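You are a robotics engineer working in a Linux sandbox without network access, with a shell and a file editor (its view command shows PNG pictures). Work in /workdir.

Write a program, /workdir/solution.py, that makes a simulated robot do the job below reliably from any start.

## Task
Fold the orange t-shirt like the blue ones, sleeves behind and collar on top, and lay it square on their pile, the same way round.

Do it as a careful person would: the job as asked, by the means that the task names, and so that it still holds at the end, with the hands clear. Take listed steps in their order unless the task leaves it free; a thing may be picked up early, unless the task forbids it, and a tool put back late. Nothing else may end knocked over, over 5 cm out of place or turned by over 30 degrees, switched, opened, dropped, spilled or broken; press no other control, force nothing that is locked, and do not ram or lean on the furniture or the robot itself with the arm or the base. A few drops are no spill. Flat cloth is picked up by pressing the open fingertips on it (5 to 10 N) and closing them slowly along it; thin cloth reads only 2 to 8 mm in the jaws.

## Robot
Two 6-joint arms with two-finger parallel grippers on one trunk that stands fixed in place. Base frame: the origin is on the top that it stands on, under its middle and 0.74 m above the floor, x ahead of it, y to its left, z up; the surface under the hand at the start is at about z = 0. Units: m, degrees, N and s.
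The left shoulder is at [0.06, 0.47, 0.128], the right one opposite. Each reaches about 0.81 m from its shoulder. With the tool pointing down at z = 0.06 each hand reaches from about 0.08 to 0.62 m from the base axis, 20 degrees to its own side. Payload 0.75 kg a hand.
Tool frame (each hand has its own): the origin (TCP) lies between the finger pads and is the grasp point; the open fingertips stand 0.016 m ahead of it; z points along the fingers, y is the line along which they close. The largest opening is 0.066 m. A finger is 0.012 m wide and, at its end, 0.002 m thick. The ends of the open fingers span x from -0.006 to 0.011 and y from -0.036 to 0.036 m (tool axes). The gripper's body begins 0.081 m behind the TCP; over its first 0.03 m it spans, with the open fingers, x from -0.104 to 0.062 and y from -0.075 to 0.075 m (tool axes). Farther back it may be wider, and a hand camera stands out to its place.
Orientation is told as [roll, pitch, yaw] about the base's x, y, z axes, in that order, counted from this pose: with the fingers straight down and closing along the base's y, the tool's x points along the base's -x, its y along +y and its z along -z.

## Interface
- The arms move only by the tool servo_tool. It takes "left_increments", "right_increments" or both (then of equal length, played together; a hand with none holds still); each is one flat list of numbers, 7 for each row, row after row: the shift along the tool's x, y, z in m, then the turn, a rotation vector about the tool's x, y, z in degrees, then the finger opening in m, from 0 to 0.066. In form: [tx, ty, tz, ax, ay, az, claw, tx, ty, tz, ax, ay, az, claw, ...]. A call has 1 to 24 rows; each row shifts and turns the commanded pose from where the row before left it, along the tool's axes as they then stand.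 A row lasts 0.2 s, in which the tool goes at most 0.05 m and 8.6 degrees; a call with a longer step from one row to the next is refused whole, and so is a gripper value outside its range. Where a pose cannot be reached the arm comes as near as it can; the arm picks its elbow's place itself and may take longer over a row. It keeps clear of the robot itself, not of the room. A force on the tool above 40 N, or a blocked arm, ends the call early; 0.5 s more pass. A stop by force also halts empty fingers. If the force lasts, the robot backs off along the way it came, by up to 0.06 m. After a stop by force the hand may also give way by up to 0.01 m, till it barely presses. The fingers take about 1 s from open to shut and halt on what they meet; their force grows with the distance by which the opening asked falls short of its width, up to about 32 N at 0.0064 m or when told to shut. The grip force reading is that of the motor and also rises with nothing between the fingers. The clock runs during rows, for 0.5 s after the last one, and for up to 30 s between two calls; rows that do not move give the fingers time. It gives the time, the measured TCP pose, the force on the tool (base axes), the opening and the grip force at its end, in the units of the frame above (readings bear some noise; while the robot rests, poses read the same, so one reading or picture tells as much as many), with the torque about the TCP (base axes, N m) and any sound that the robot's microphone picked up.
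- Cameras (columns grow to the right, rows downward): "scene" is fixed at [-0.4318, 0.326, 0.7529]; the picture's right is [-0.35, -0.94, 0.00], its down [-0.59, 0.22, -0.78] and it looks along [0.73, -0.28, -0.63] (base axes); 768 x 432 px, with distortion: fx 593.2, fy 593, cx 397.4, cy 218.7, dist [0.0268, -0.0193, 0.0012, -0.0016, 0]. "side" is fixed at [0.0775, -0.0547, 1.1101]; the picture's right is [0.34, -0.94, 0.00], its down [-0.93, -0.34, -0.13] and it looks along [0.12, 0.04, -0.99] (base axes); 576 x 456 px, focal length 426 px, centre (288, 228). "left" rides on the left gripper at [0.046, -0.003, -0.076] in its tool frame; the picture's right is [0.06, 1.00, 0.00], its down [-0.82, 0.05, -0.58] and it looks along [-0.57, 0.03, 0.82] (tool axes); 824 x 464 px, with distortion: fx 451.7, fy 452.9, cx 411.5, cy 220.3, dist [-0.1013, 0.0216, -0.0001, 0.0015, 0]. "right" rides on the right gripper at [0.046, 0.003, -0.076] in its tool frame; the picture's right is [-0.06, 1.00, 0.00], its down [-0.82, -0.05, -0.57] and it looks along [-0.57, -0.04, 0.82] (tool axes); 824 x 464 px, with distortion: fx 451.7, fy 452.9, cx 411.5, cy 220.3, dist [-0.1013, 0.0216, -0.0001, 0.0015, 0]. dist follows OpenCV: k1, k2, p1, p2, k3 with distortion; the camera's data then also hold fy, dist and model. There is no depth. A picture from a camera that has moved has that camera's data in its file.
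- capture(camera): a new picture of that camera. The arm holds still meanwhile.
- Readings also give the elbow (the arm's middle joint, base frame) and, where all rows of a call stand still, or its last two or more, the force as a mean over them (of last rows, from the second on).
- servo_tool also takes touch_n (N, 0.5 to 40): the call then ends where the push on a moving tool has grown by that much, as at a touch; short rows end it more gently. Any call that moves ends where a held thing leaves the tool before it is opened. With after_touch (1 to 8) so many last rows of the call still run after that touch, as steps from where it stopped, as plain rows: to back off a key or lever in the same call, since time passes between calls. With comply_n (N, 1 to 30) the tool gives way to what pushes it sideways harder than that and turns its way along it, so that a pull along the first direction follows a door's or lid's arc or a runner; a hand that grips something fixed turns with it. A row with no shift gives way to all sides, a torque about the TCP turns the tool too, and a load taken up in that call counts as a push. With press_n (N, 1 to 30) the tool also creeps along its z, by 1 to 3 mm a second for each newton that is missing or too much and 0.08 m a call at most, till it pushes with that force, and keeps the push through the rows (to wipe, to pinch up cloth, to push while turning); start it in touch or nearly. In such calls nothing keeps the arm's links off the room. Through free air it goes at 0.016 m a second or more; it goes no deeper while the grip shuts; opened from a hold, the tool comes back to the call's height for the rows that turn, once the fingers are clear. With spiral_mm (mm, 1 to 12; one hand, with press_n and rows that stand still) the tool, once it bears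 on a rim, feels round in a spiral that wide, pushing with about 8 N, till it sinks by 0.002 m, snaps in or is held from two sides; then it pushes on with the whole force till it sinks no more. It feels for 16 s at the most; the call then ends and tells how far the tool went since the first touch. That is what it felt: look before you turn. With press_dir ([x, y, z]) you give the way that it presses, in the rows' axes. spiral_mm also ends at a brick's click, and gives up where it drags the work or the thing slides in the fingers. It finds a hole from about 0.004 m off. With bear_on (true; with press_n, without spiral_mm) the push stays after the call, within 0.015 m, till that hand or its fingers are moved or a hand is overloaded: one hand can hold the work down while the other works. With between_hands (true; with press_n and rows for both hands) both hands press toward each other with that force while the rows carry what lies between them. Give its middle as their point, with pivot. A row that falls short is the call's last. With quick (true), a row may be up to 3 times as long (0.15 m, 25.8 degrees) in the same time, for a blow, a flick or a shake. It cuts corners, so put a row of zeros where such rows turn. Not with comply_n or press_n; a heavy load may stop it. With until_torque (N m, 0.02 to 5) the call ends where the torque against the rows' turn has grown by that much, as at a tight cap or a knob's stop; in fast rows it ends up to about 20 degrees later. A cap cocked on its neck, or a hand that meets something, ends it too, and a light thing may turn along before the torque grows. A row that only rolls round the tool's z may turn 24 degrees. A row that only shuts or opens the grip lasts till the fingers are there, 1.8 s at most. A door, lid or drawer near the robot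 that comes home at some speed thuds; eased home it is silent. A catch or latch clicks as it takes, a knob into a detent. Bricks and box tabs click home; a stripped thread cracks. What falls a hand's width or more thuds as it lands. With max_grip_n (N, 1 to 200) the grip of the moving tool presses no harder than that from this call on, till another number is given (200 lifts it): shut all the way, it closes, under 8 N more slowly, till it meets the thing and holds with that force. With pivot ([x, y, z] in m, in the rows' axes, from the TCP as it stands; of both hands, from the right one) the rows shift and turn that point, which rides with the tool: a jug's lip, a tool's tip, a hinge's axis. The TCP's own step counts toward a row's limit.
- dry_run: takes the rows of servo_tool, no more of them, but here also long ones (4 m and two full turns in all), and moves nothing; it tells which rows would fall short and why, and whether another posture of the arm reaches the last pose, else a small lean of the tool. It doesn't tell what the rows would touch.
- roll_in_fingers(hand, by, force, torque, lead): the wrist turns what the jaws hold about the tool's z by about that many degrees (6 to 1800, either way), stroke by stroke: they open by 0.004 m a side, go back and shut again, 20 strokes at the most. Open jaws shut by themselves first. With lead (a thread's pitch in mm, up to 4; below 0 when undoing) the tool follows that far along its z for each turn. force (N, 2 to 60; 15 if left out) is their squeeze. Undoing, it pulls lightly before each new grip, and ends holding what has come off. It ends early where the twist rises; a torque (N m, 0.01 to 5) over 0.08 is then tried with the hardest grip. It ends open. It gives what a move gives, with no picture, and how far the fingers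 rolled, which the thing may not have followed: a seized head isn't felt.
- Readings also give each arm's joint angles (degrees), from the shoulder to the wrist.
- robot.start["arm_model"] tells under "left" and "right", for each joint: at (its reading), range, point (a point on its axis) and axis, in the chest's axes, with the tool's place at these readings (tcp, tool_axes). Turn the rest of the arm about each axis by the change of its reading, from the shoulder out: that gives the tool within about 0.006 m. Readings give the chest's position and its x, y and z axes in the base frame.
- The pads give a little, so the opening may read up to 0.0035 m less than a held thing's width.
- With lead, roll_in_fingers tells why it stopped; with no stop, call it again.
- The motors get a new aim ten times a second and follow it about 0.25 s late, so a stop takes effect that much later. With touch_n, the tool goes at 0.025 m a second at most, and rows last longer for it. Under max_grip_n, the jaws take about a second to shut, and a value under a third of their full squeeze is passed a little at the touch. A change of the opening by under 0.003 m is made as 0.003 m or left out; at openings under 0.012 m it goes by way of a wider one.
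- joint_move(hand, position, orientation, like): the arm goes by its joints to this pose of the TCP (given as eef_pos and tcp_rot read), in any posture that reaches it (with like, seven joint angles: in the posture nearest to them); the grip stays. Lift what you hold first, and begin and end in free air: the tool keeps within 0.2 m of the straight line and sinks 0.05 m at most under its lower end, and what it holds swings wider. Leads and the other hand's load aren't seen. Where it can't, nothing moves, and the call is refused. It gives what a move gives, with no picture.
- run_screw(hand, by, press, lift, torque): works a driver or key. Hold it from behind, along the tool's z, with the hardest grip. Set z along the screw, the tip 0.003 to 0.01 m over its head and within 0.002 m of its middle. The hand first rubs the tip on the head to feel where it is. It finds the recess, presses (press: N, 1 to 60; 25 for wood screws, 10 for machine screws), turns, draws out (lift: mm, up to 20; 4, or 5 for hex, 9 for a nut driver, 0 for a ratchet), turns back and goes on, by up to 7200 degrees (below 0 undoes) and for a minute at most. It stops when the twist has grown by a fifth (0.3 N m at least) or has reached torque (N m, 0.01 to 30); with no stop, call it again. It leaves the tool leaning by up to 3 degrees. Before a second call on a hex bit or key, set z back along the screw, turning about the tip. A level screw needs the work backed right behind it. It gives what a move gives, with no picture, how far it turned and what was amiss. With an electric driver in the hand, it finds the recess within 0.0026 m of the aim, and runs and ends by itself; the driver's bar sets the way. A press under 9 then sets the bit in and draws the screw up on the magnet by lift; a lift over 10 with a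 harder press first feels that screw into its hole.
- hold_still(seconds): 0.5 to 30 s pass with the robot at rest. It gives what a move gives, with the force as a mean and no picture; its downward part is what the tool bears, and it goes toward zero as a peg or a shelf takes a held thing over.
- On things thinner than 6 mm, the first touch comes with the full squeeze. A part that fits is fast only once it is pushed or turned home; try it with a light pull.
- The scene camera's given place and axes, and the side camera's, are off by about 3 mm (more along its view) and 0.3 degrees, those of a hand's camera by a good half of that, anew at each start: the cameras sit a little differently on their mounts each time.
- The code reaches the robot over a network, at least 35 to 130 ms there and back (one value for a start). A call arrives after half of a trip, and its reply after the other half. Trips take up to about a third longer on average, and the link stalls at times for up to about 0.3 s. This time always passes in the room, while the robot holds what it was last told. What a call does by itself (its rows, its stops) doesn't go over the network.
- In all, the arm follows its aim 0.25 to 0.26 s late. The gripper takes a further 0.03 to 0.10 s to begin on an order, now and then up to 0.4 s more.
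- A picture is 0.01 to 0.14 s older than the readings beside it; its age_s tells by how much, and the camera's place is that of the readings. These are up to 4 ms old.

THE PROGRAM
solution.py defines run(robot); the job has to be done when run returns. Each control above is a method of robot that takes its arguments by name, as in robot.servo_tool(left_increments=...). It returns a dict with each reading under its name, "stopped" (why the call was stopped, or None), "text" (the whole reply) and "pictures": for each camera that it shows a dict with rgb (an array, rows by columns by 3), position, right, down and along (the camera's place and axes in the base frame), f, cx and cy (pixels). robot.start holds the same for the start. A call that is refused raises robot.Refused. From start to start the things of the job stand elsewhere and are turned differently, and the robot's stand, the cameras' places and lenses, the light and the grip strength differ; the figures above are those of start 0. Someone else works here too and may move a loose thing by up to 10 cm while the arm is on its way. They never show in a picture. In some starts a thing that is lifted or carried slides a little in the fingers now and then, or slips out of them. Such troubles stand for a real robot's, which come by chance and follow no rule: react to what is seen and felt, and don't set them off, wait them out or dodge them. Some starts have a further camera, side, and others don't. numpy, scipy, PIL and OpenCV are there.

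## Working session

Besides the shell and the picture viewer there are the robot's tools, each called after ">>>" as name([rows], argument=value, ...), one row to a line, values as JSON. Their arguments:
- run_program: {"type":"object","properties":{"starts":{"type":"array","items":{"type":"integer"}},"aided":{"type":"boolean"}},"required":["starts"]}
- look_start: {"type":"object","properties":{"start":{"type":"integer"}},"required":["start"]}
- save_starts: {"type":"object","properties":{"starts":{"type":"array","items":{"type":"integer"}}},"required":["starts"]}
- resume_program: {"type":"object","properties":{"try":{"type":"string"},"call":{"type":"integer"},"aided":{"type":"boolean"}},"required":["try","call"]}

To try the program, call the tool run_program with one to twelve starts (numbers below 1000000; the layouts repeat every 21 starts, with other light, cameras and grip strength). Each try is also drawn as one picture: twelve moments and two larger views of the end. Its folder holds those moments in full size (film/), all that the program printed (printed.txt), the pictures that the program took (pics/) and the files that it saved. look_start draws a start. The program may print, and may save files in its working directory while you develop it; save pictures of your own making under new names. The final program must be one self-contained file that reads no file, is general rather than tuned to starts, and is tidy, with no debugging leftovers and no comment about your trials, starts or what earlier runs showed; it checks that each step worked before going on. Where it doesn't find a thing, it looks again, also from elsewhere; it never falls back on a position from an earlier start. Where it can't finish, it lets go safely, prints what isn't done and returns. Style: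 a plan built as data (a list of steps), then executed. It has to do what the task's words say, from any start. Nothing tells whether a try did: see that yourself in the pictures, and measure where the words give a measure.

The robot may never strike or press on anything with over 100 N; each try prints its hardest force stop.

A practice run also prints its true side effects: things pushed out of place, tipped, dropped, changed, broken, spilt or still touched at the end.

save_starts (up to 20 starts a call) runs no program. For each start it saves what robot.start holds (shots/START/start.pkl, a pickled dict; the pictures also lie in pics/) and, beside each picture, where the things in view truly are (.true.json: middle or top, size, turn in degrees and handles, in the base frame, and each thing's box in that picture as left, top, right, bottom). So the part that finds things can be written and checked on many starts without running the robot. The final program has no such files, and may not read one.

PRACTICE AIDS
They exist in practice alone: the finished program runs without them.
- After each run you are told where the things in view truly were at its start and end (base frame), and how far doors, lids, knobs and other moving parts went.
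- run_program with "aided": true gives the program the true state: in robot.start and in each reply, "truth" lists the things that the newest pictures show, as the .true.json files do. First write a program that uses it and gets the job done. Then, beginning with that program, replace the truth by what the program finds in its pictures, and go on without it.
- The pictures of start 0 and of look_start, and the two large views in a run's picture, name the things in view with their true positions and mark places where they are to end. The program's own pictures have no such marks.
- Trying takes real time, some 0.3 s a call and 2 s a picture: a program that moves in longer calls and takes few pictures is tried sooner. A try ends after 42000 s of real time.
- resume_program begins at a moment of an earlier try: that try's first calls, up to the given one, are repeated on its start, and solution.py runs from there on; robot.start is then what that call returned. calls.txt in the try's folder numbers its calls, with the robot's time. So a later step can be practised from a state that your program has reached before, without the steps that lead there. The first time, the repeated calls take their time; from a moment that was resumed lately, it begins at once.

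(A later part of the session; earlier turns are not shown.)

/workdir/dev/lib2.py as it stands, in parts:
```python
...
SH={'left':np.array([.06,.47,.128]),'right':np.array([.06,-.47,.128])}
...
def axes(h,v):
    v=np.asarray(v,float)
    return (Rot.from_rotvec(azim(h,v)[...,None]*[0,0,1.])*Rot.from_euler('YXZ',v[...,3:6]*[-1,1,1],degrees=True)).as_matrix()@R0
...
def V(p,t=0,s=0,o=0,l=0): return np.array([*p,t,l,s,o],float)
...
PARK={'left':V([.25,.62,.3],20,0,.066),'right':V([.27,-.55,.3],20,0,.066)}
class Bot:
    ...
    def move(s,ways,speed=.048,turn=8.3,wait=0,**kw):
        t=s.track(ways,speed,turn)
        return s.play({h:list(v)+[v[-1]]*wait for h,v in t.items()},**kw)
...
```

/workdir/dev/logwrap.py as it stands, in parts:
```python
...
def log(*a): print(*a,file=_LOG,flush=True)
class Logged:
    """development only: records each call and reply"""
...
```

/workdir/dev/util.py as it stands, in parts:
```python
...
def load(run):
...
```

```bash
cd /workdir; ls runs; cat dev/util.py dev/sheet.py dev/mont.py; tail -n 150 runs/007_start0/solution.py; cat runs/007_start0/calls.txt | head -100
```

```text
003_start0
004_start0
004_start5
004_start9
005_start0
005_start11
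005_start12
005_start13
005_start14
005_start15
005_start16
005_start18
005_start19
005_start2
005_start4
005_start8
007_start0
007_start1
007_start10
007_start12
007_start15
007_start17
007_start2
007_start5
007_start6
007_start7
007_start8
007_start9
import pickle,cv2,numpy as np,json,sys
sys.path.insert(0,'/workdir/dev')
from mont import mont
np.set_printoptions(precision=3,suppress=True,linewidth=200)
def load(run):
    out=[]
    with open(run+'/log.pkl','rb') as f:
        while True:
            try: n,name,kw,d=pickle.load(f)
            except EOFError: break
            if isinstance(d,dict):
                for c,p in (d.get('pictures') or {}).items():
                    p['rgb']=cv2.imdecode(p['rgb'],1)
            out.append((n,name,kw,d))
    return out
def project(pic,P):
    d=np.asarray(P,float)-pic['position']
    z=d@pic['along']; z=np.where(z>1e-3,z,np.nan); x=d@pic['right']/z; y=d@pic['down']/z
    if 'dist' in pic:
        k1,k2,p1,p2,k3=pic['dist']; r=x*x+y*y; g=1+k1*r+k2*r*r+k3*r**3
        g=np.where(r<2,g,np.nan)
        x,y=x*g+2*p1*x*y+p2*(r+2*x*x),y*g+p1*(r+2*y*y)+2*p2*x*y
    return np.stack([x*pic['f']+pic['cx'],y*pic.get('fy',pic['f'])+pic['cy']],-1)
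def ortho(pic,z=0,res=.002,x=(-.2,.7),y=(-.65,.85)):
    X,Y=np.meshgrid(np.arange(x[1],x[0],-res),np.arange(y[1],y[0],-res),indexing='ij')
    uv=np.nan_to_num(project(pic,np.stack([X,Y,X*0+z],-1)),nan=-9).astype(np.float32)
    im=cv2.remap(pic['rgb'],uv[...,0],uv[...,1],cv2.INTER_LINEAR)[...,::-1].copy()
    return im
def grid(im,res=.002,x=(-.2,.7),y=(-.65,.85)):
    for a in np.arange(-.2,.9,.1):
        for b in np.arange(-.7,.9,.1):
            cv2.drawMarker(im,(int(round((y[1]-b)/res)),int(round((x[1]-a)/res))),(0,255,255) if abs(a)>1e-6 or abs(b)>1e-6 else (0,0,255),0,5,1)
    return im
import sys,glob; sys.path.insert(0,'/workdir/dev')
from util import *
XR,YR=(-.05,.65),(-.25,.5)
def px(p,res): return (int(round((YR[1]-p[1])/res)),int(round((XR[1]-p[0])/res)))
def marks(run,cam='side',res=.002):
    L=load(run); last={}; out=[]
    for n,name,kw,d in L:
        if name=='mark':
            if kw.startswith('hang'): continue
            im=ortho(last[cam],.004,res,XR,YR); t=d.get('truth_now')
            if t:
                for p,c in zip(t['own_corners']+[t['neck']],[(255,0,0),(255,0,0),(0,200,0),(0,200,0),(255,0,255)]): cv2.circle(im,px(p,res),3,c,-1)
            out.append((run.split('start')[-1]+' '+kw,im))
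        else: last.update(d.get('pictures') or {})
    return out
if __name__=='__main__':
    runs=sorted(glob.glob('runs/%s_start*'%sys.argv[1]),key=lambda r:int(r.split('start')[-1].split('_')[0]))
    a,b=int(sys.argv[2]),int(sys.argv[3]); rows=[marks(r) for r in runs[a:b]]; n=max(map(len,rows))
    ims=[];lab=[]
    for r in rows:
        r=r+[('',r[0][1]*0)]*(n-len(r)); ims+=[x[1] for x in r]; lab+=[x[0] for x in r]
    mont(ims,n,sys.argv[4],float(sys.argv[5]) if len(sys.argv)>5 else 1,lab)
import sys,cv2,numpy as np
def mont(ims,cols,out,scale=1.0,labels=None):
    h=max(i.shape[0] for i in ims); w=max(i.shape[1] for i in ims)
    rows=(len(ims)+cols-1)//cols
    M=np.zeros((rows*h,cols*w,3),np.uint8)
    for k,i in enumerate(ims):
        i=i.copy()
        if i.ndim==2: i=cv2.cvtColor(i,cv2.COLOR_GRAY2BGR)
        if labels: cv2.putText(i,str(labels[k]),(5,22),0,0.7,(0,255,255),2)
        M[(k//cols)*h:(k//cols)*h+i.shape[0],(k%cols)*w:(k%cols)*w+i.shape[1]]=i
    if scale!=1: M=cv2.resize(M,None,fx=scale,fy=scale,interpolation=cv2.INTER_AREA if scale<1 else cv2.INTER_CUBIC)
    cv2.imwrite(out,M)
if __name__=='__main__':
    out,cols,sc=sys.argv[1],int(sys.argv[2]),float(sys.argv[3])
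    fs=sys.argv[4:]
    mont([cv2.imread(f) for f in fs],cols,out,sc,[f.split('/')[-1][:-4] if 'shots' not in f else f.split('/')[1] for f in fs])
def angles(h,p,R):
    a=(Rot.from_euler('z',-azim(h,p))*Rot.from_matrix(R@R0)).as_euler('YXZ',degrees=True)
    return np.array([-a[0],a[1],a[2]])
def least_tilt(h,P,reach=.59):
    P=np.atleast_2d(P); t=np.radians(np.arange(-20,121,.5))
    r=np.hypot(*(P[:,:2]-SH[h][:2]).T)[:,None]-HAND*np.sin(t); z=P[:,2:3]-SH[h][2]+HAND*np.cos(t)
    d=np.hypot(r,z); fore=np.arctan2(z,r)-np.arccos(np.clip((FORE**2+d*d-UP**2)/(2*FORE*d),-1,1))
    bad=np.maximum((d-reach)*500,np.degrees(fore-t)+90-120)
    return np.degrees(t[np.argmin(np.maximum(bad,0)+t*1e-3,1)])
def V(p,t=0,s=0,o=0,l=0): return np.array([*p,t,l,s,o],float)
def unit(v): v=np.asarray(v,float); return v/(np.linalg.norm(v)+1e-12)
def project(pic,P):
    d=np.asarray(P,float)-pic['position']
    z=d@pic['along']; z=np.where(z>1e-3,z,np.nan); x=d@pic['right']/z; y=d@pic['down']/z
    if 'dist' in pic:
        k1,k2,p1,p2,k3=pic['dist']; r=x*x+y*y; g=np.where(r<2,1+k1*r+k2*r*r+k3*r**3,np.nan)
        x,y=x*g+2*p1*x*y+p2*(r+2*x*x),y*g+p1*(r+2*y*y)+2*p2*x*y
    return np.stack([x*pic['f']+pic['cx'],y*pic.get('fy',pic['f'])+pic['cy']],-1)
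RES=.002; XM,YM=.66,.6; NX,NY=380,560
GX,GY=np.meshgrid(XM-RES*np.arange(NX),YM-RES*np.arange(NY),indexing='ij')
def cell(p): p=np.asarray(p); return np.stack([(YM-p[...,1])/RES,(XM-p[...,0])/RES],-1)
def place(c): c=np.asarray(c,float); return np.stack([XM-c[...,1]*RES,YM-c[...,0]*RES],-1)
def rectify(pic,z=0):
    uv=np.nan_to_num(project(pic,np.stack([GX,GY,GX*0+z],-1)),nan=-9).astype(np.float32)
    return cv2.remap(pic['rgb'],uv[...,0],uv[...,1],cv2.INTER_LINEAR)
def orange(rgb):
    f=rgb.astype(np.float32); m=((f[...,0]-f[...,1])/(f.sum(-1)+30)>.17)
    lab,n=ndi.label(m)
    return ndi.binary_fill_holes(lab==1+np.argmax(ndi.sum(m,lab,range(1,n+1)))) if n else m
def outline(m): return place(max(cv2.findContours(m.astype(np.uint8),cv2.RETR_EXTERNAL,cv2.CHAIN_APPROX_NONE)[0],key=len)[:,0])
def inward(m,p,d=.018,r=.035):
    w=m&(np.hypot(GX-p[0],GY-p[1])<r)
    if not w.any(): return np.array(p[:2]),np.array([1.,0])
    u=unit([GX[w].mean()-p[0],GY[w].mean()-p[1]]); return np.array(p[:2])+u*d,u
PARK={'left':V([.25,.62,.3],20,0,.066),'right':V([.27,-.55,.3],20,0,.066)}
class Bot:
    def __init__(s,robot):
        s.r=robot; s.last=robot.start; s.cmd={h:s.pose(h) for h in SH}
    def pose(s,h):
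        p=np.array(s.last[h+'_eef_pos'])
        return np.r_[p,angles(h,p,rpy2R(s.last[h+'_tcp_rot'])),min(.066,s.last[h+'_opening'])]
    def show(s,tag='',hands=SH):
        L=s.last
        for h in hands:
            v=s.pose(h)
            log('    %s t=%.1f'%(tag,L['time']),h,v[:3],np.round(v[3:6]),'err mm',np.round((v-s.cmd[h])[:3]*1000,1),'F',L[h+'_wrist_force'],'op',L[h+'_opening'],L[h+'_gripper_force'])
    def play(s,tracks,**kw):
        n=max(len(t) for t in tracks.values()); rows={}
        for h,t in tracks.items():
            t=np.array([s.cmd[h]]+list(t)+[t[-1]]*(n-len(t))); R=Rot.from_matrix(axes(h,t))
            rows[h]=np.c_[R[:-1].inv().apply(np.diff(t[:,:3],axis=0)),(R[:-1].inv()*R[1:]).as_rotvec(degrees=True),np.clip(t[1:,6],0,.066)]
            s.cmd[h]=t[-1]
        for k in range(0,n,24):
            s.last=s.r.servo_tool(**{h+'_increments':rows[h][k:k+24].ravel().tolist() for h in rows},**kw)
            if s.last['stopped'] or 'out of reach' in s.last['text']:
                for h in rows: s.cmd[h]=np.r_[s.pose(h)[:6],s.cmd[h][6]]
                return False
        return True
    def track(s,ways,speed=.048,turn=8.3):
        P={h:np.array([s.cmd[h]]+[np.array(w,float) for w in ws]) for h,ws in ways.items()}
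        m=max(len(p) for p in P.values())-1; u=np.linspace(0,m,m*30+1)
        D={h:np.stack([np.interp(u,np.arange(len(p)),p[:,i]) for i in range(7)],1) for h,p in P.items()}
        cost=np.zeros(len(u)-1)
        for h,d in D.items():
            d[1:,3]=np.maximum(d[:,3],least_tilt(h,d))[1:]
            R=Rot.from_matrix(axes(h,d))
            cost=np.max([cost,np.linalg.norm(np.diff(d[:,:3],axis=0),axis=1)/speed,np.degrees((R[:-1].inv()*R[1:]).magnitude())/turn,np.abs(np.diff(d[:,6]))/.022],0)
        c=np.r_[0,np.cumsum(cost+1e-9)]
        if c[-1]>2: w=np.ones(int(np.ceil(c[-1]+1.0))); w[0]=w[-1]=.5
        else: w=np.ones(max(1,int(np.ceil(c[-1]))))
        at=np.cumsum(w)/w.sum()*c[-1]
        return {h:np.stack([np.interp(at,c,d[:,i]) for i in range(7)],1) for h,d in D.items()}
    def move(s,ways,speed=.048,turn=8.3,wait=0,**kw):
        t=s.track(ways,speed,turn)
        return s.play({h:list(v)+[v[-1]]*wait for h,v in t.items()},**kw)
    def cap(s,c): return s.r.capture(camera=c)['pictures'][c]
    def attitude(s,h,p,along=None):
        """tilt, lean, spin with level fingertips whose gap runs along `along`"""
        need=max(0,least_tilt(h,np.array([p[0],p[1],.035]),.585)[0]); az=azim(h,p)
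        d=0 if along is None else (np.arctan2(along[1],along[0])-az+np.pi/2)%np.pi-np.pi/2
        if need>0:
            lim=np.arccos(min(1,np.sin(np.radians(need))/np.sin(np.radians(50))))*.8; d=np.clip(d,-lim,lim)
        t=np.arcsin(min(.82,np.sin(np.radians(need))/max(np.cos(d),1e-3)))
        return angles(h,p,Rot.from_euler('ZY',[az+d,-t]).as_matrix()@R0)
    def pinch(s,goals,w=.04,force=11,look=True):
        near={}
        for h,(p,along) in goals.items():
            g=np.r_[p[:2],0,s.attitude(h,p,along),w]; g[:3]+=-axes(h,g)[:,2]*.016+[0,0,.012]; near[h]=g
        s.move({h:[np.r_[g[:2],max(.13,min(.2,s.cmd[h][2])),g[3:]],g+[0,0,.05,0,0,0,0]] for h,g in near.items()})
        for h in near:
            if look: s.cap(h)
            near[h][:2]-=.7*(s.pose(h)-s.cmd[h])[:2]
        s.move({h:[g-[0,0,.008,0,0,0,0]] for h,g in near.items()},speed=.02)
        for k in range(5):
            s.show('press',near); step={}
            for h in near:
                F=s.last[h+'_wrist_force'][2]; r=np.hypot(*(s.cmd[h]-np.r_[SH[h],0,0,0,0])[:2])
                if F<force-2.5: step[h]=[s.cmd[h]-[0,0,np.clip((force-F)*r*r/280+.001,.003,.014),0,0,0,0]]
            if not step: break
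            s.play(step)
        s.play({h:[np.r_[s.cmd[h][:6],0]] for h in near}); s.show('shut',near)
        s.move({h:[s.cmd[h]+[0,0,.06,0,0,0,0]] for h in near},speed=.03); s.show('lifted',near)
        return all(s.last[h+'_opening']>.0005 for h in near)
    def release(s,hands,w=.035):
        s.play({h:[np.r_[s.cmd[h][:6],w]] for h in hands})
        s.move({h:[s.cmd[h]+np.r_[-axes(h,s.cmd[h])[:,2]*.05+[0,0,.04],0,0,0,0],s.cmd[h]+np.r_[-axes(h,s.cmd[h])[:,2]*.08+[0,0,.12],0,0,0,0],PARK[h]] for h in hands})
def look(b,tag):
    b.move({'left':[V([.36,.22,.48],38,165,.066)]},speed=.1,turn=20,quick=True); b.cap('left')
    b.move({'left':[PARK['left']]},speed=.1,turn=20,quick=True)
    pic=b.cap('side'); b.r.mark(tag); return orange(rectify(pic,.005))
def hang_lay(b):
    A=np.array([.17,.31]); B=np.array([.49,-.09])
    b.move({'left':[V([.22,.22,.35],20),V([*A,.58],45)]},wait=1); b.show('hang',['left']); b.cap('scene'); b.r.mark('hang')
    b.move({'left':[V([*B,.04],40)]}); b.show('laid',['left'])
    b.release(['left']); return B
def two(b,m,i,j,D,L,out):
    pts=np.array(b.r.truth['own_corners'])[[i,j],:2]; pts=pts[np.argsort(-pts[:,1]+pts[:,0]*.3)]
    if not b.pinch({h:inward(m,p) for h,p in zip(SH,pts)}):
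        b.release(SH); return False
    yc=.15; x0,x1=(.13,.5) if out else (.48,.14)
    def at(x,z,d=D,t=0): return {'left':V([x,yc+d/2,z],t),'right':V([x,yc-d/2,z],t)}
    up={h:b.cmd[h]+[0,0,.15,0,0,0,0] for h in SH}
    xs=.2 if out else .42
    ways=[up,at(xs,L+.03,D,20)]
    b.move({h:[w[h] for w in ways] for h in SH},wait=1); b.show('hang2'); b.cap('scene'); b.r.mark('hang2')
    ways=[at(x0,L-.04,D,20),at((x0+x1*3)/4,.09),at(x1,.035)]
    b.move({h:[w[h] for w in ways] for h in SH}); b.show('laid2')
    b.release(SH); return True
def run(robot):
    robot=Logged(robot); b=Bot(robot)
    b.move({h:[PARK[h]] for h in SH})
    m=orange(rectify(b.cap('side'),.01)); c=outline(m)
    a=START_NO*2.4; d=np.array([np.cos(a),np.sin(a)])
    if d[0]<0 and c[:,0].min()<.08: d[0]*=-1
    for k in range(3):
        p=c[np.argmax(c@d)]
        if b.pinch({'left':inward(m,p,.02+.01*k)}): break
    B=hang_lay(b); m=look(b,'lay1')
    for k in range(3):
        c=outline(m); p=c[np.argmax(np.linalg.norm(c-B,axis=1))]
        if b.pinch({'left':inward(m,p,.02+.01*k)}): break
    B=hang_lay(b); m=look(b,'lay2')
    for rnd in range(3):
        pts=np.array(robot.truth['own_corners'])[:,:2]; c=outline(m)
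        hull=place(cv2.convexHull(cell(c).astype(np.float32))[:,0])
        depth=[np.linalg.norm(hull-p,axis=1).min() for p in pts]
        opts=[(0,1,.27,.42,-.02),(2,3,.42,.36,0),(0,2,.29,.38,0),(1,3,.29,.38,0)]
        i,j,D,L,_=min([o for o in opts if np.linalg.norm(pts[o[0]]-pts[o[1]])>.1],key=lambda o:max(depth[o[0]],depth[o[1]])+o[4]*(rnd>0))
        log('pair',i,j,np.array(depth))
        two(b,m,i,j,D,L,(START_NO+rnd)%2==0); m=look(b,'two%d'%rnd)
1 2.2 s servo_tool
2 2.3 s capture
3 5.7 s servo_tool
4 5.8 s capture
5 7.3 s servo_tool
6 8.1 s servo_tool
7 9.0 s servo_tool
8 14.6 s servo_tool
9 16.0 s servo_tool
10 19.6 s servo_tool
11 19.7 s capture
12 23.8 s servo_tool
13 25.0 s servo_tool
14 30.0 s servo_tool
15 32.1 s servo_tool
16 32.2 s capture
17 34.2 s servo_tool
18 34.4 s capture
19 38.0 s servo_tool
20 38.2 s capture
21 39.6 s servo_tool
22 40.4 s servo_tool
23 41.3 s servo_tool
24 42.1 s servo_tool
25 43.5 s servo_tool
26 45.0 s servo_tool
27 48.4 s servo_tool
28 48.5 s capture
29 52.5 s servo_tool
30 54.2 s servo_tool
31 59.2 s servo_tool
32 61.2 s servo_tool
33 61.4 s capture
34 63.4 s servo_tool
35 63.5 s capture
36 68.4 s servo_tool
37 68.5 s capture
38 68.7 s capture
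39 70.1 s servo_tool
40 71.0 s servo_tool
41 71.8 s servo_tool
42 72.6 s servo_tool
43 74.7 s servo_tool
44 76.1 s servo_tool
45 79.3 s servo_tool
46 79.5 s capture
47 82.9 s servo_tool
48 84.1 s servo_tool
49 88.6 s servo_tool
50 90.6 s servo_tool
51 90.7 s capture
52 92.8 s servo_tool
53 92.9 s capture
54 97.4 s servo_tool
55 97.5 s capture
56 97.6 s capture
57 99.6 s servo_tool
58 100.4 s servo_tool
59 101.8 s servo_tool
60 103.2 s servo_tool
61 104.6 s servo_tool
62 108.1 s servo_tool
63 108.2 s capture
64 112.0 s servo_tool
65 113.3 s servo_tool
66 118.1 s servo_tool
67 120.1 s servo_tool
68 120.2 s capture
69 122.3 s servo_tool
70 122.4 s capture
71 126.9 s servo_tool
72 127.0 s capture
73 127.2 s capture
74 129.2 s servo_tool
75 130.0 s servo_tool
76 130.8 s servo_tool
77 136.4 s servo_tool
78 137.8 s servo_tool
79 142.1 s servo_tool
80 142.2 s capture
81 146.1 s servo_tool
82 147.3 s servo_tool
83 151.7 s servo_tool
84 153.9 s servo_tool
85 154.0 s capture
86 156.1 s servo_tool
87 156.2 s capture
```

```bash
cd /workdir; python3 dev/sheet.py 007 0 6 view/a.png 0.85; python3 dev/sheet.py 007 6 12 view/b.png 0.85; cat start0/pics/000_side.true.json 2>/dev/null | head -80; ls start0/pics; cat shots/0/pics/000_side.true.json | head -150 | tr -d ' \n'
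```

```text
000_left.json
000_left.png
000_right.json
000_right.png
000_scene.json
000_scene.png
000_side.json
000_side.png
{"time_s":0.0,"things":[{"name":"oranget-shirt","centre":[0.158,0.187,0.028],"corners":[[0.187,0.079,0.012],[0.265,0.153,0.001],[0.125,0.298,0.023],[0.06,0.198,0.007]],"top_z":0.071,"own_corners":[[0.125,0.147,0.002],[0.131,0.208,0.002],[0.089,0.219,0.01],[0.189,0.125,0.001]],"lies_open":0.2,"neck":[0.211,0.22,0.016],"box":[164,189,253,257]},{"name":"foldedbluet-shirt","centre":[0.259,-0.218,0.031],"size":[0.189,0.229,0.021],"yaw":-107.0,"tilt":0,"foot_top_z":[0.021,0.042],"box":[322,191,420,291]},{"name":"foldedbluet-shirt","centre":[0.258,-0.214,0.01],"size":[0.189,0.229,0.021],"yaw":-109.0,"tilt":0,"foot_top_z":[-0.002,0.022],"box":[318,194,370,291]},{"name":"shallowwashingbasket","centre":[0.48,0.65,0.03],"size":[0.27,0.22,0.06],"yaw":-90.0,"tilt":0,"foot_top_z":[0.0,0.06],"box":[28,0,154,101]}]}
```

View /workdir/start0/pics/000_side.png

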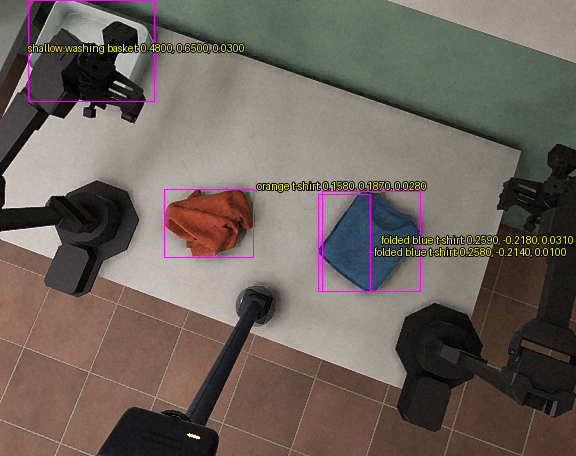

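View /workdir/view/a.png

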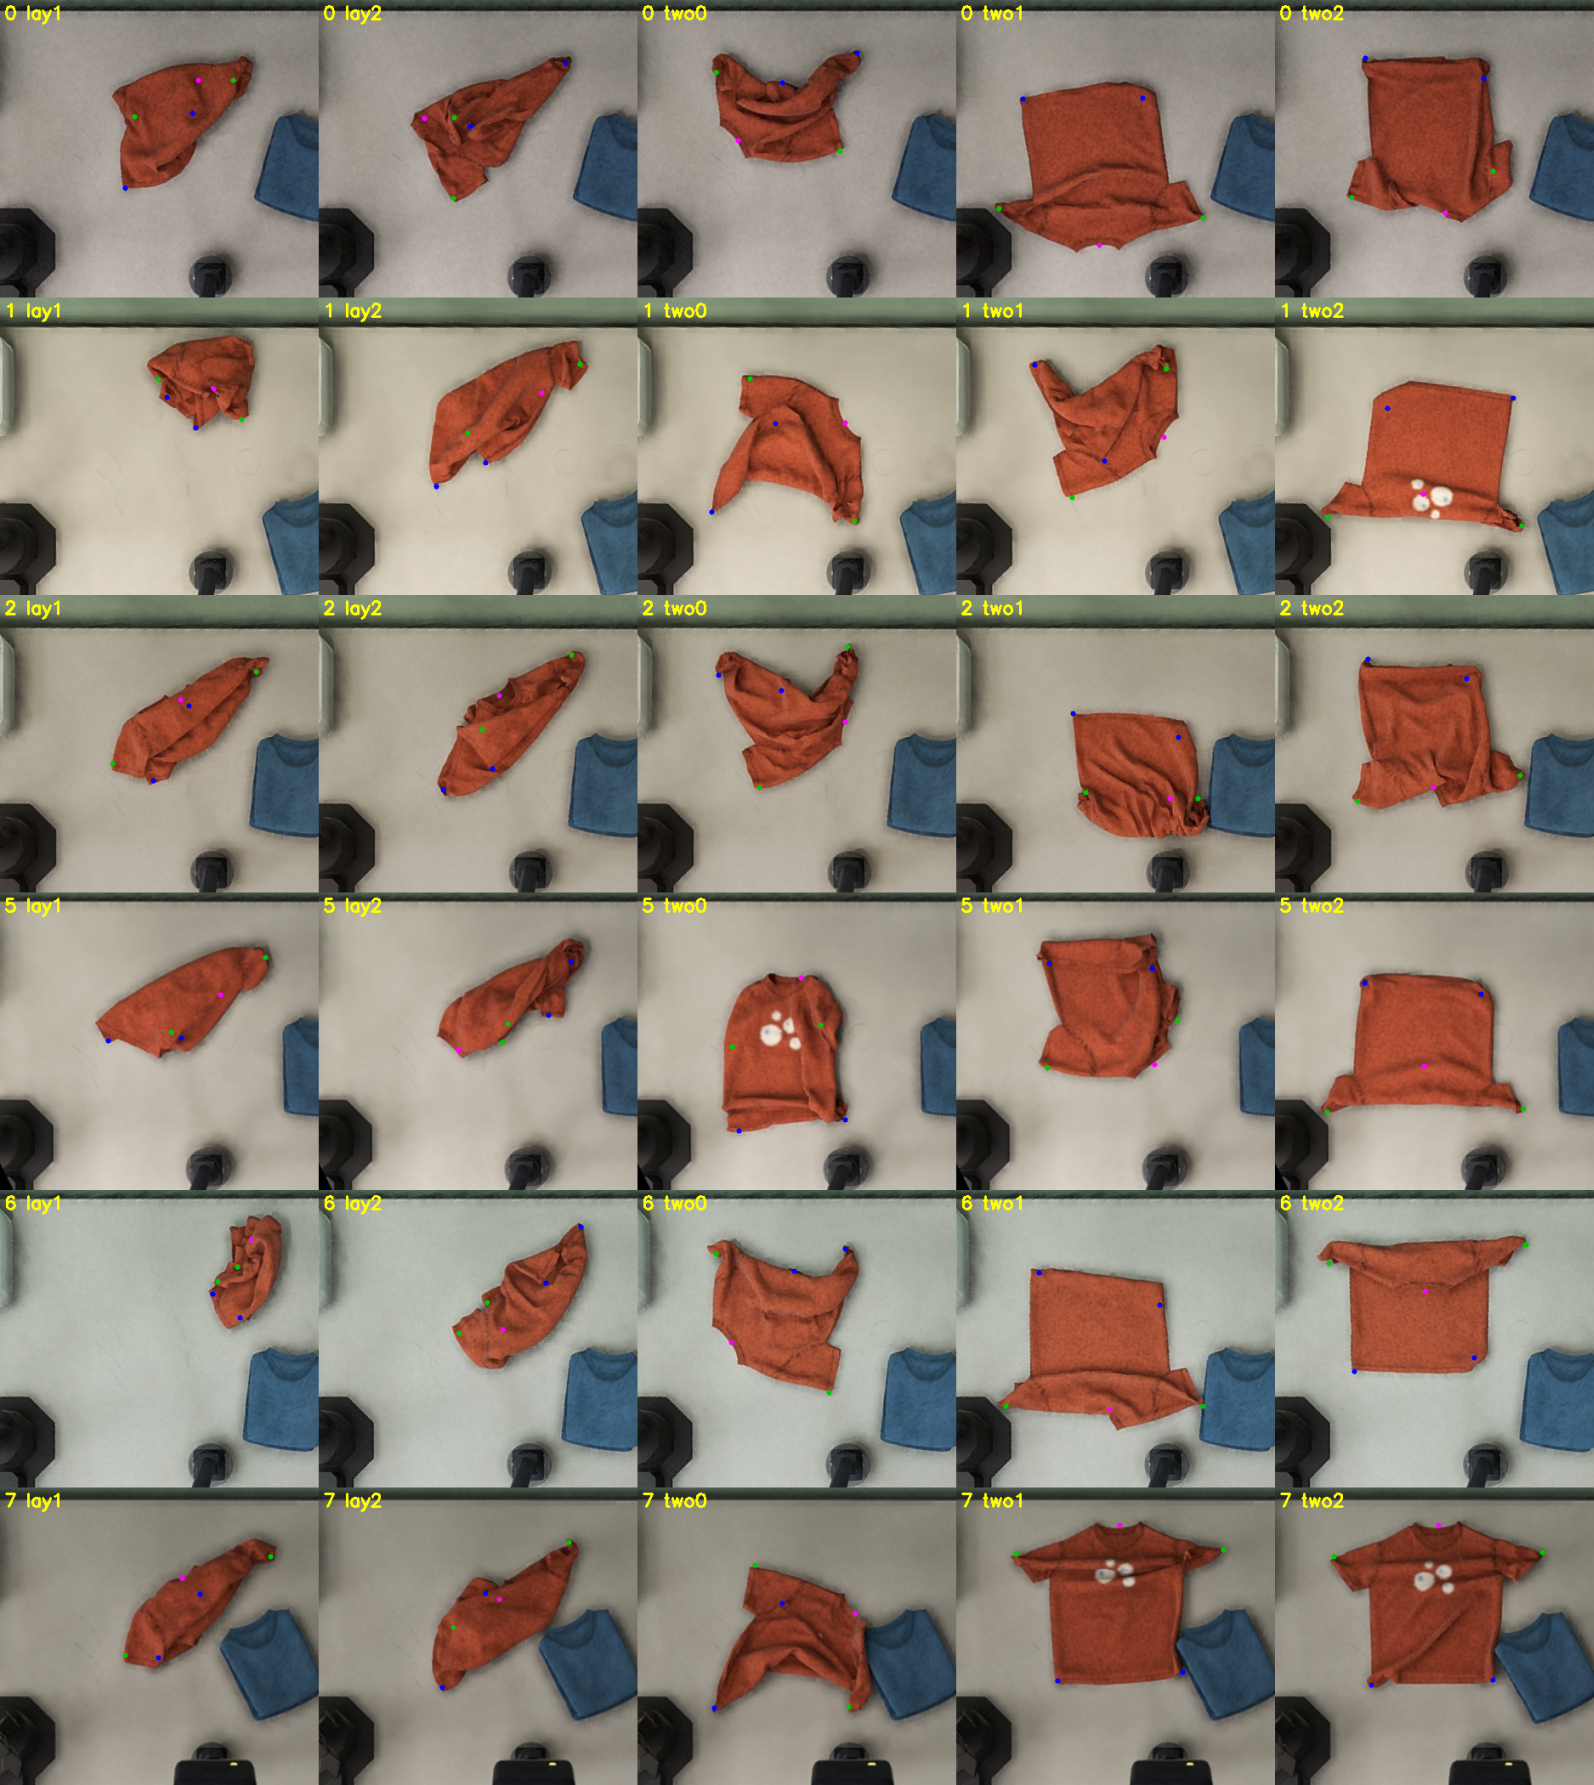

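```bash
cd /workdir; cat > dev/piles.py <<'E'
import json,glob,numpy as np
np.set_printoptions(precision=3,suppress=True,linewidth=200)
rows=[]
for d in sorted(glob.glob('shots/*'),key=lambda s:(int(s.split('/')[1])%21,int(s.split('/')[1]))):
    T={}
    for f in glob.glob(d+'/pics/*.true.json'):
        for o in json.load(open(f))['things']:
            k=o['name']+('T' if 'blue' in o['name'] and o['centre'][2]>.02 else ''); T[k]=o
    p=T['folded blue t-shirtT']; c=np.array(p['centre'][:2]); a=np.radians(p['yaw']+90); u=np.array([np.cos(a),np.sin(a)]); v=np.array([-u[1],u[0]])
    FL=c+.105*u+.07*v; NL=c-.115*u+.07*v; NR=c-.115*u-.07*v
    b=T.get('shallow washing basket',{}).get('centre',[0,0,0])
    n=int(d.split('/')[1])
    print('%7d %2d'%(n,n%21),c,round(np.degrees(a)),p['size'],'FL',FL,'r=%.2f'%np.hypot(*(FL-[.06,.47])),'NL',NL,'r=%.2f'%np.hypot(*(NL-[.06,.47])),'rNR=%.2f'%np.hypot(*(NR-[.06,-.47])),'heap',T['orange t-shirt']['centre'][:2],'basket',b[:2])
E
python3 dev/piles.py
```

```text
      0  0 [ 0.259 -0.218] -17 [0.189, 0.229, 0.021] FL [ 0.38  -0.182] r=0.73 NL [ 0.169 -0.117] r=0.60 rNR=0.23 heap [0.158, 0.187] basket [0.48, 0.65]
     21  0 [ 0.259 -0.218] -17 [0.189, 0.229, 0.021] FL [ 0.38  -0.182] r=0.73 NL [ 0.169 -0.117] r=0.60 rNR=0.23 heap [0.158, 0.187] basket [0.48, 0.65]
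     42  0 [ 0.259 -0.218] -17 [0.189, 0.229, 0.021] FL [ 0.38  -0.182] r=0.73 NL [ 0.169 -0.117] r=0.60 rNR=0.23 heap [0.158, 0.187] basket [0.48, 0.65]
  50001  0 [ 0.259 -0.218] -17 [0.189, 0.229, 0.021] FL [ 0.38  -0.182] r=0.73 NL [ 0.169 -0.117] r=0.60 rNR=0.23 heap [0.158, 0.187] basket [0, 0]
 333333  0 [ 0.259 -0.218] -17 [0.189, 0.229, 0.021] FL [ 0.38  -0.182] r=0.73 NL [ 0.169 -0.117] r=0.60 rNR=0.23 heap [0.158, 0.187] basket [0.48, 0.65]
 999999  0 [ 0.259 -0.218] -17 [0.189, 0.229, 0.021] FL [ 0.38  -0.182] r=0.73 NL [ 0.169 -0.117] r=0.60 rNR=0.23 heap [0.158, 0.187] basket [0.48, 0.65]
      1  1 [ 0.073 -0.228] 15 [0.189, 0.229, 0.021] FL [ 0.156 -0.133] r=0.61 NL [-0.056 -0.19 ] r=0.67 rNR=0.17 heap [0.12, 0.149] basket [0.43, 0.6]
     22  1 [ 0.073 -0.228] 15 [0.189, 0.229, 0.021] FL [ 0.156 -0.133] r=0.61 NL [-0.056 -0.19 ] r=0.67 rNR=0.17 heap [0.12, 0.149] basket [0.43, 0.6]
      2  2 [ 0.207 -0.188] -6 [0.189, 0.229, 0.021] FL [ 0.319 -0.129] r=0.65 NL [ 0.1   -0.106] r=0.58 rNR=0.23 heap [0.147, 0.06] basket [0.43, 0.6]
     23  2 [ 0.207 -0.188] -6 [0.189, 0.229, 0.021] FL [ 0.319 -0.129] r=0.65 NL [ 0.1   -0.106] r=0.58 rNR=0.23 heap [0.147, 0.06] basket [0.43, 0.6]
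 250007  2 [ 0.207 -0.188] -6 [0.189, 0.229, 0.021] FL [ 0.319 -0.129] r=0.65 NL [ 0.1   -0.106] r=0.58 rNR=0.23 heap [0.147, 0.06] basket [0.43, 0.6]
 812345  2 [ 0.207 -0.188] -6 [0.189, 0.229, 0.021] FL [ 0.319 -0.129] r=0.65 NL [ 0.1   -0.106] r=0.58 rNR=0.23 heap [0.147, 0.06] basket [0.43, 0.6]
      3  3 [ 0.233 -0.251] -14 [0.189, 0.229, 0.021] FL [ 0.352 -0.208] r=0.74 NL [ 0.138 -0.155] r=0.63 rNR=0.18 heap [0.219, 0.025] basket [0.48, 0.55]
 654321  3 [ 0.233 -0.251] -14 [0.189, 0.229, 0.021] FL [ 0.352 -0.208] r=0.74 NL [ 0.138 -0.155] r=0.63 rNR=0.18 heap [0.219, 0.025] basket [0, 0]
      4  4 [ 0.099 -0.216] -17 [0.189, 0.229, 0.021] FL [ 0.22 -0.18] r=0.67 NL [ 0.009 -0.115] r=0.59 rNR=0.24 heap [0.069, 0.162] basket [0, 0]
 900001  4 [ 0.099 -0.216] -17 [0.189, 0.229, 0.021] FL [ 0.22 -0.18] r=0.67 NL [ 0.009 -0.115] r=0.59 rNR=0.24 heap [0.069, 0.162] basket [0.43, 0.65]
      5  5 [ 0.24  -0.265] 0 [0.189, 0.229, 0.021] FL [ 0.345 -0.195] r=0.72 NL [ 0.125 -0.195] r=0.67 rNR=0.15 heap [0.237, 0.173] basket [0.48, 0.65]
    257  5 [ 0.24  -0.265] 0 [0.189, 0.229, 0.021] FL [ 0.345 -0.195] r=0.72 NL [ 0.125 -0.195] r=0.67 rNR=0.15 heap [0.237, 0.173] basket [0.48, 0.65]
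   2504  5 [ 0.24  -0.265] 0 [0.189, 0.229, 0.021] FL [ 0.345 -0.195] r=0.72 NL [ 0.125 -0.195] r=0.67 rNR=0.15 heap [0.237, 0.173] basket [0.48, 0.65]
 700019  5 [ 0.24  -0.265] 0 [0.189, 0.229, 0.021] FL [ 0.345 -0.195] r=0.72 NL [ 0.125 -0.195] r=0.67 rNR=0.15 heap [0.237, 0.173] basket [0.48, 0.65]
      6  6 [ 0.156 -0.177] -7 [0.189, 0.229, 0.021] FL [ 0.269 -0.12 ] r=0.63 NL [ 0.05  -0.094] r=0.56 rNR=0.24 heap [0.232, 0.161] basket [0.48, 0.6]
      7  7 [ 0.24  -0.138] 26 [0.189, 0.229, 0.021] FL [ 0.304 -0.029] r=0.56 NL [ 0.106 -0.125] r=0.60 rNR=0.24 heap [0.158, 0.177] basket [0.48, 0.65]
   7777  7 [ 0.24  -0.138] 26 [0.189, 0.229, 0.021] FL [ 0.304 -0.029] r=0.56 NL [ 0.106 -0.125] r=0.60 rNR=0.24 heap [0.158, 0.177] basket [0, 0]
 500500  7 [ 0.24  -0.138] 26 [0.189, 0.229, 0.021] FL [ 0.304 -0.029] r=0.56 NL [ 0.106 -0.125] r=0.60 rNR=0.24 heap [0.158, 0.177] basket [0, 0]
 950950  7 [ 0.24  -0.138] 26 [0.189, 0.229, 0.021] FL [ 0.304 -0.029] r=0.56 NL [ 0.106 -0.125] r=0.60 rNR=0.24 heap [0.158, 0.177] basket [0.48, 0.65]
      8  8 [ 0.199 -0.216] 28 [0.189, 0.229, 0.021] FL [ 0.259 -0.105] r=0.61 NL [ 0.065 -0.208] r=0.68 rNR=0.16 heap [0.148, 0.184] basket [0, 0]
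      9  9 [ 0.192 -0.201] -18 [0.189, 0.229, 0.021] FL [ 0.313 -0.167] r=0.69 NL [ 0.104 -0.099] r=0.57 rNR=0.24 heap [0.23, 0.156] basket [0.48, 0.65]
  99990  9 [ 0.192 -0.201] -18 [0.189, 0.229, 0.021] FL [ 0.313 -0.167] r=0.69 NL [ 0.104 -0.099] r=0.57 rNR=0.24 heap [0.23, 0.156] basket [0, 0]
     10 10 [ 0.252 -0.206] 1 [0.189, 0.229, 0.021] FL [ 0.356 -0.134] r=0.67 NL [ 0.136 -0.138] r=0.61 rNR=0.21 heap [0.168, 0.085] basket [0.48, 0.6]
    388 10 [ 0.252 -0.206] 1 [0.189, 0.229, 0.021] FL [ 0.356 -0.134] r=0.67 NL [ 0.136 -0.138] r=0.61 rNR=0.21 heap [0.168, 0.085] basket [0.48, 0.6]
     11 11 [ 0.254 -0.226] -25 [0.189, 0.229, 0.021] FL [ 0.379 -0.207] r=0.75 NL [ 0.179 -0.114] r=0.60 rNR=0.24 heap [0.162, 0.073] basket [0, 0]
     12 12 [ 0.071 -0.226] -21 [0.189, 0.229, 0.021] FL [ 0.194 -0.198] r=0.68 NL [-0.011 -0.119] r=0.59 rNR=0.25 heap [0.187, 0.094] basket [0.43, 0.6]
     13 13 [ 0.179 -0.214] -27 [0.189, 0.229, 0.021] FL [ 0.304 -0.199] r=0.71 NL [ 0.108 -0.099] r=0.57 rNR=0.25 heap [0.134, 0.122] basket [0.43, 0.65]
     14 14 [ 0.151 -0.202] 27 [0.189, 0.229, 0.021] FL [ 0.213 -0.092] r=0.58 NL [ 0.017 -0.192] r=0.66 rNR=0.15 heap [0.112, 0.142] basket [0.43, 0.6]
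 480011 14 [ 0.151 -0.202] 27 [0.189, 0.229, 0.021] FL [ 0.213 -0.092] r=0.58 NL [ 0.017 -0.192] r=0.66 rNR=0.15 heap [0.112, 0.142] basket [0, 0]
     15 15 [ 0.165 -0.236] 4 [0.189, 0.229, 0.021] FL [ 0.265 -0.159] r=0.66 NL [ 0.045 -0.174] r=0.64 rNR=0.16 heap [0.167, 0.049] basket [0.43, 0.6]
     16 16 [ 0.151 -0.214] 31 [0.189, 0.229, 0.021] FL [ 0.205 -0.1  ] r=0.59 NL [ 0.016 -0.213] r=0.68 rNR=0.14 heap [0.173, 0.164] basket [0.48, 0.65]
   1003 16 [ 0.151 -0.214] 31 [0.189, 0.229, 0.021] FL [ 0.205 -0.1  ] r=0.59 NL [ 0.016 -0.213] r=0.68 rNR=0.14 heap [0.173, 0.164] basket [0.48, 0.65]
     17 17 [ 0.108 -0.205] 8 [0.189, 0.229, 0.021] FL [ 0.202 -0.121] r=0.61 NL [-0.016 -0.152] r=0.63 rNR=0.19 heap [0.182, 0.132] basket [0.43, 0.6]
    101 17 [ 0.108 -0.205] 8 [0.189, 0.229, 0.021] FL [ 0.202 -0.121] r=0.61 NL [-0.016 -0.152] r=0.63 rNR=0.19 heap [0.182, 0.132] basket [0.43, 0.6]
     18 18 [ 0.22  -0.255] -15 [0.189, 0.229, 0.021] FL [ 0.34  -0.215] r=0.74 NL [ 0.127 -0.158] r=0.63 rNR=0.18 heap [0.245, 0.071] basket [0.48, 0.55]
  12345 18 [ 0.22  -0.255] -15 [0.189, 0.229, 0.021] FL [ 0.34  -0.215] r=0.74 NL [ 0.127 -0.158] r=0.63 rNR=0.18 heap [0.245, 0.071] basket [0, 0]
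 123456 18 [ 0.22  -0.255] -15 [0.189, 0.229, 0.021] FL [ 0.34  -0.215] r=0.74 NL [ 0.127 -0.158] r=0.63 rNR=0.18 heap [0.245, 0.071] basket [0.48, 0.55]
     19 19 [ 0.266 -0.271] 17 [0.189, 0.229, 0.021] FL [ 0.346 -0.173] r=0.70 NL [ 0.136 -0.238] r=0.71 rNR=0.15 heap [0.213, 0.08] basket [0, 0]
     20 20 [ 0.222 -0.246] 9 [0.189, 0.229, 0.021] FL [ 0.315 -0.16 ] r=0.68 NL [ 0.097 -0.195] r=0.67 rNR=0.15 heap [0.228, 0.053] basket [0.48, 0.55]
```

```bash
cd /workdir; cat > dev/e8.py <<'E'
def dry(b,ways):
    rows={}
    for h,t in ways.items():
        t=np.array([b.cmd[h]]+list(t)); R=Rot.from_matrix(axes(h,t))
        rows[h+'_increments']=np.c_[R[:-1].inv().apply(np.diff(t[:,:3],axis=0)),(R[:-1].inv()*R[1:]).as_rotvec(degrees=True),np.clip(t[1:,6],0,.066)].ravel().tolist()
    try: return b.r._r.dry_run(**rows)
    except b.r.Refused as e: return {'text':'REFUSED '+str(e)}
def run(robot):
    robot=Logged(robot); b=Bot(robot)
    b.move({h:[PARK[h]] for h in SH})
    b.move({'left':[V([.33,.3,.25],10,0,.04)]})
    first=True
    for az in (-70,-25):
      for z in (.02,.27):
        for s in (0,90,170):
          for t in (-15,0,15,30,45):
            for r in (.12,.15,.18,.21,.25,.29):
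                p=SH['left'][:2]+r*np.array([np.cos(np.radians(az)),np.sin(np.radians(az))])
                q=SH['left'][:2]+.33*np.array([np.cos(np.radians(az)),np.sin(np.radians(az))])
                if s==170 and t not in(0,30): continue
                d=dry(b,{'left':[V([*q,.2],t,s/2,.04),V([*q,z],t,s,.04),V([*p,z],t,s,.04)]})
                if first: log(d); first=False
                log('A',az,z,s,t,r,d['text'].replace('\n',' | ')[:400])
    for y in (-.1,-.19):
      for x in (.1,.06,.02,-.02,-.06):
        for t in (45,65):
          for l in (0,-20,-40,20):
            d=dry(b,{'left':[V([.25,y,.3],t,0,0,l),V([x,y,.27],t,0,0,l)]})
            log('B',x,y,t,l,d['text'].replace('\n',' | ')[:400])
    b.move({'right':[V([.3,-.25,.25],30,0,.04)]})
    for x,yc,z in ((.16,.15,.02),(.3,-.15,.3),(.33,-.22,.07)):
      for tl in (0,15,30,50):
        for tr in (0,20,35,50):
          for D in (.16,.14,.12):
            d=dry(b,{'left':[V([x,yc+.16,.2],tl,0,.04),V([x,yc+D/2,z],tl,0,.04)],'right':[V([x,yc-.16,.2],tr,0,.04),V([x,yc-D/2,z],tr,0,.04)]})
            log('C',x,yc,z,tl,tr,D,d['text'].replace('\n',' | ')[:500])
    log(robot.start['arm_model'])
E
cat dev/logwrap.py dev/lib2.py dev/e8.py > solution.py
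```

```text
(no output)
```

>>> run_program(starts=[0], aided=true)

```text
start 0: the program ran to its end; ended at 67 s after 515 calls; force stops 0; side effects: none; picture: runs/008_start0/film.png
truly, at the start (base frame, m): orange t-shirt middle [0.158, 0.187, 0.028], its own corners (two of the hem, then the upper outer ends) [[0.125, 0.147, 0.002], [0.131, 0.208, 0.002], [0.089, 0.219, 0.01], [0.189, 0.125, 0.001]], the middle of its top edge [0.211, 0.22, 0.016], 20% lying open; folded blue t-shirt middle [0.259, -0.218, 0.031], turned -107.0 degrees; folded blue t-shirt middle [0.258, -0.214, 0.01], turned -109.0 degrees; shallow washing basket middle [0.48, 0.65, 0.03], turned -90.0 degrees
truly, at the end (base frame, m): orange t-shirt middle [0.158, 0.187, 0.028], its own corners (two of the hem, then the upper outer ends) [[0.125, 0.147, 0.002], [0.131, 0.208, 0.002], [0.089, 0.219, 0.01], [0.189, 0.125, 0.001]], the middle of its top edge [0.211, 0.22, 0.016], 20% lying open; folded blue t-shirt middle [0.259, -0.218, 0.031], turned -107.0 degrees; folded blue t-shirt middle [0.258, -0.214, 0.01], turned -109.0 degrees; shallow washing basket middle [0.48, 0.65, 0.03], turned -90.0 degrees
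```

```bash
cd /workdir; head -c 900 runs/008_start0/log.txt; echo; python3 - <<'E'
import re,collections
L=open('runs/008_start0/log.txt').read().split('\n')
kinds=collections.Counter()
for l in L:
    if l[:2] in('A ','B ','C '):
        t=re.sub(r'[-\d.]+','#',l[2:]); kinds[t[:330]]+=1
for k,v in kinds.most_common(14): print(v,k)
print(L[-2][:3000])
E
```

```text
{'stopped': None, 'text': 'every row is in reach', 'every row is in reach': '', 'truth': [{'name': 'orange t-shirt', 'centre': [0.158, 0.187, 0.028], 'corners': [[0.187, 0.079, 0.012], [0.265, 0.153, 0.001], [0.125, 0.298, 0.023], [0.06, 0.198, 0.007]], 'top_z': 0.071, 'own_corners': [[0.125, 0.147, 0.002], [0.131, 0.208, 0.002], [0.089, 0.219, 0.01], [0.189, 0.125, 0.001]], 'lies_open': 0.2, 'neck': [0.211, 0.22, 0.016]}, {'name': 'folded blue t-shirt', 'centre': [0.259, -0.218, 0.031], 'size': [0.189, 0.229, 0.021], 'yaw': -107.0, 'tilt': 0, 'foot_top_z': [0.021, 0.042]}, {'name': 'shallow washing basket', 'centre': [0.48, 0.65, 0.03], 'size': [0.27, 0.22, 0.06], 'yaw': -90.0, 'tilt': 0, 'foot_top_z': [0.0, 0.06]}, {'name': 'folded blue t-shirt', 'centre': [0.258, -0.214, 0.01], 'size': [0.189, 0.229, 0.021], 'yaw': -109.0, 'tilt': 0, 'foot_top_z': [-0.002, 0.022]}], 'pictures': {}}
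A 
226 # # # # # every row is in reach
64 # # # # # # every row is in reach
40 # # # # every row is in reach
31 # # # # # left hand would fall short: row # (row #: the arm would meet the robot's body; short by # m and # degrees; no clear posture reaches the last pose from here; it does with the tool turned by [#, #, #] degrees about the base axes)
31 # # # # # left hand would fall short: row # (row #: the arm would meet the robot's body; short by # m and # degrees; no clear posture reaches the last pose from here)
21 # # # # # # left hand would fall short: row # (row #: the arm is stretched; short by # m and # degrees; no clear posture reaches the last pose from here; it does with the tool turned by [#, #, #] degrees about the base axes)
16 # # # # # # left hand would fall short: row # (row #: the arm is stretched; short by # m and # degrees; no clear posture reaches the last pose from here)
15 # # # # # # right hand would fall short: row # (row #: the arm can't take that pose from this posture; short by # m and # degrees; another posture of the arm reaches the last pose)
12 # # # # left hand would fall short: row #, # (row #: the arm is stretched; short by # m and # degrees; another posture of the arm reaches the last pose)
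10 # # # # left hand would fall short: row # (row #: the arm would meet the robot's body; short by # m and # degrees; no clear posture reaches the last pose from here; it does with the tool turned by [#, #, #] degrees about the base axes)
9 # # # # # # left hand would fall short: row # (row #: the arm can't take that pose from this posture; short by # m and # degrees; another posture of the arm reaches the last pose)
9 # # # # # # left hand would fall short: row #, # (row #: the arm is stretched; short by # m and # degrees; no clear posture reaches the last pose from here)
8 # # # # left hand would fall short: row #, # (row #: the arm is stretched; short by # m and # degrees; no clear posture reaches the last pose from here; it does with the tool turned by [#, #, #] degrees about the base axes)
5 # # # # left hand would fall short: row # (row #: the arm would meet the robot's body; short by # m and # degrees; no clear posture reaches the last pose from here)
{'left': {'at': [24.1, -18.99, 0.0, 94.98, 0.07, 105.09, 23.93], 'range': [[-175.0, 175.0], [-104.0, 70.0], [0.0, 0.0], [2.0, 178.0], [-175.0, 175.0], [-105.0, 126.0], [-175.0, 175.0]], 'point': [[0.06, 0.47, -0.048], [0.06, 0.47, 0.0], [0.06, 0.47, 0.0], [0.0223, 0.4869, 0.3031], [0.1994, 0.4076, 0.3515], [0.288, 0.368, 0.3757], [0.2861, 0.3687, 0.271]], 'axis': [[0.0, 0.0, -1.0], [0.4084, 0.9128, 0.0], [0.0, 0.0, 0.0], [0.4084, 0.9128, 0.0], [-0.8857, 0.3962, -0.2421], [0.4086, 0.9127, -0.0011], [0.0176, -0.0067, 0.9998]], 'slides': [False, False, False, False, False, False, False], 'tcp': [0.2845, 0.3693, 0.176], 'tool_axes': [[-0.9999, 0.0024, 0.0169], [0.0026, 1.0, 0.0066], [-0.0168, 0.0067, -0.9998]]}, 'right': {'at': [0.15, -3.68, 0.0, 99.3, -0.15, 85.56, -0.28], 'range': [[-175.0, 175.0], [-104.0, 70.0], [0.0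, 0.0], [2.0, 178.0], [-175.0, 175.0], [-105.0, 126.0], [-175.0, 175.0]], 'point': [[0.06, -0.47, -0.048], [0.06, -0.47, 0.0], [0.06, -0.47, 0.0], [0.1002, -0.4699, 0.3032], [0.2992, -0.4694, 0.2837], [0.3987, -0.4691, 0.2739], [0.3966, -0.4694, 0.1691]], 'axis': [[0.0, 0.0, 1.0], [-0.0027, 1.0, 0.0], [0.0, 0.0, 0.0], [-0.0027, 1.0, 0.0], [0.9952, 0.0027, -0.0979], [-0.0029, 1.0, -0.0026], [-0.0205, -0.0027, -0.9998]], 'slides': [False, False, False, False, False, False, False], 'tcp': [0.3947, -0.4696, 0.0742], 'tool_axes': [[-0.9998, -0.0069, 0.0197], [-0.007, 1.0, -0.0025], [-0.0197, -0.0027, -0.9998]]}}
```

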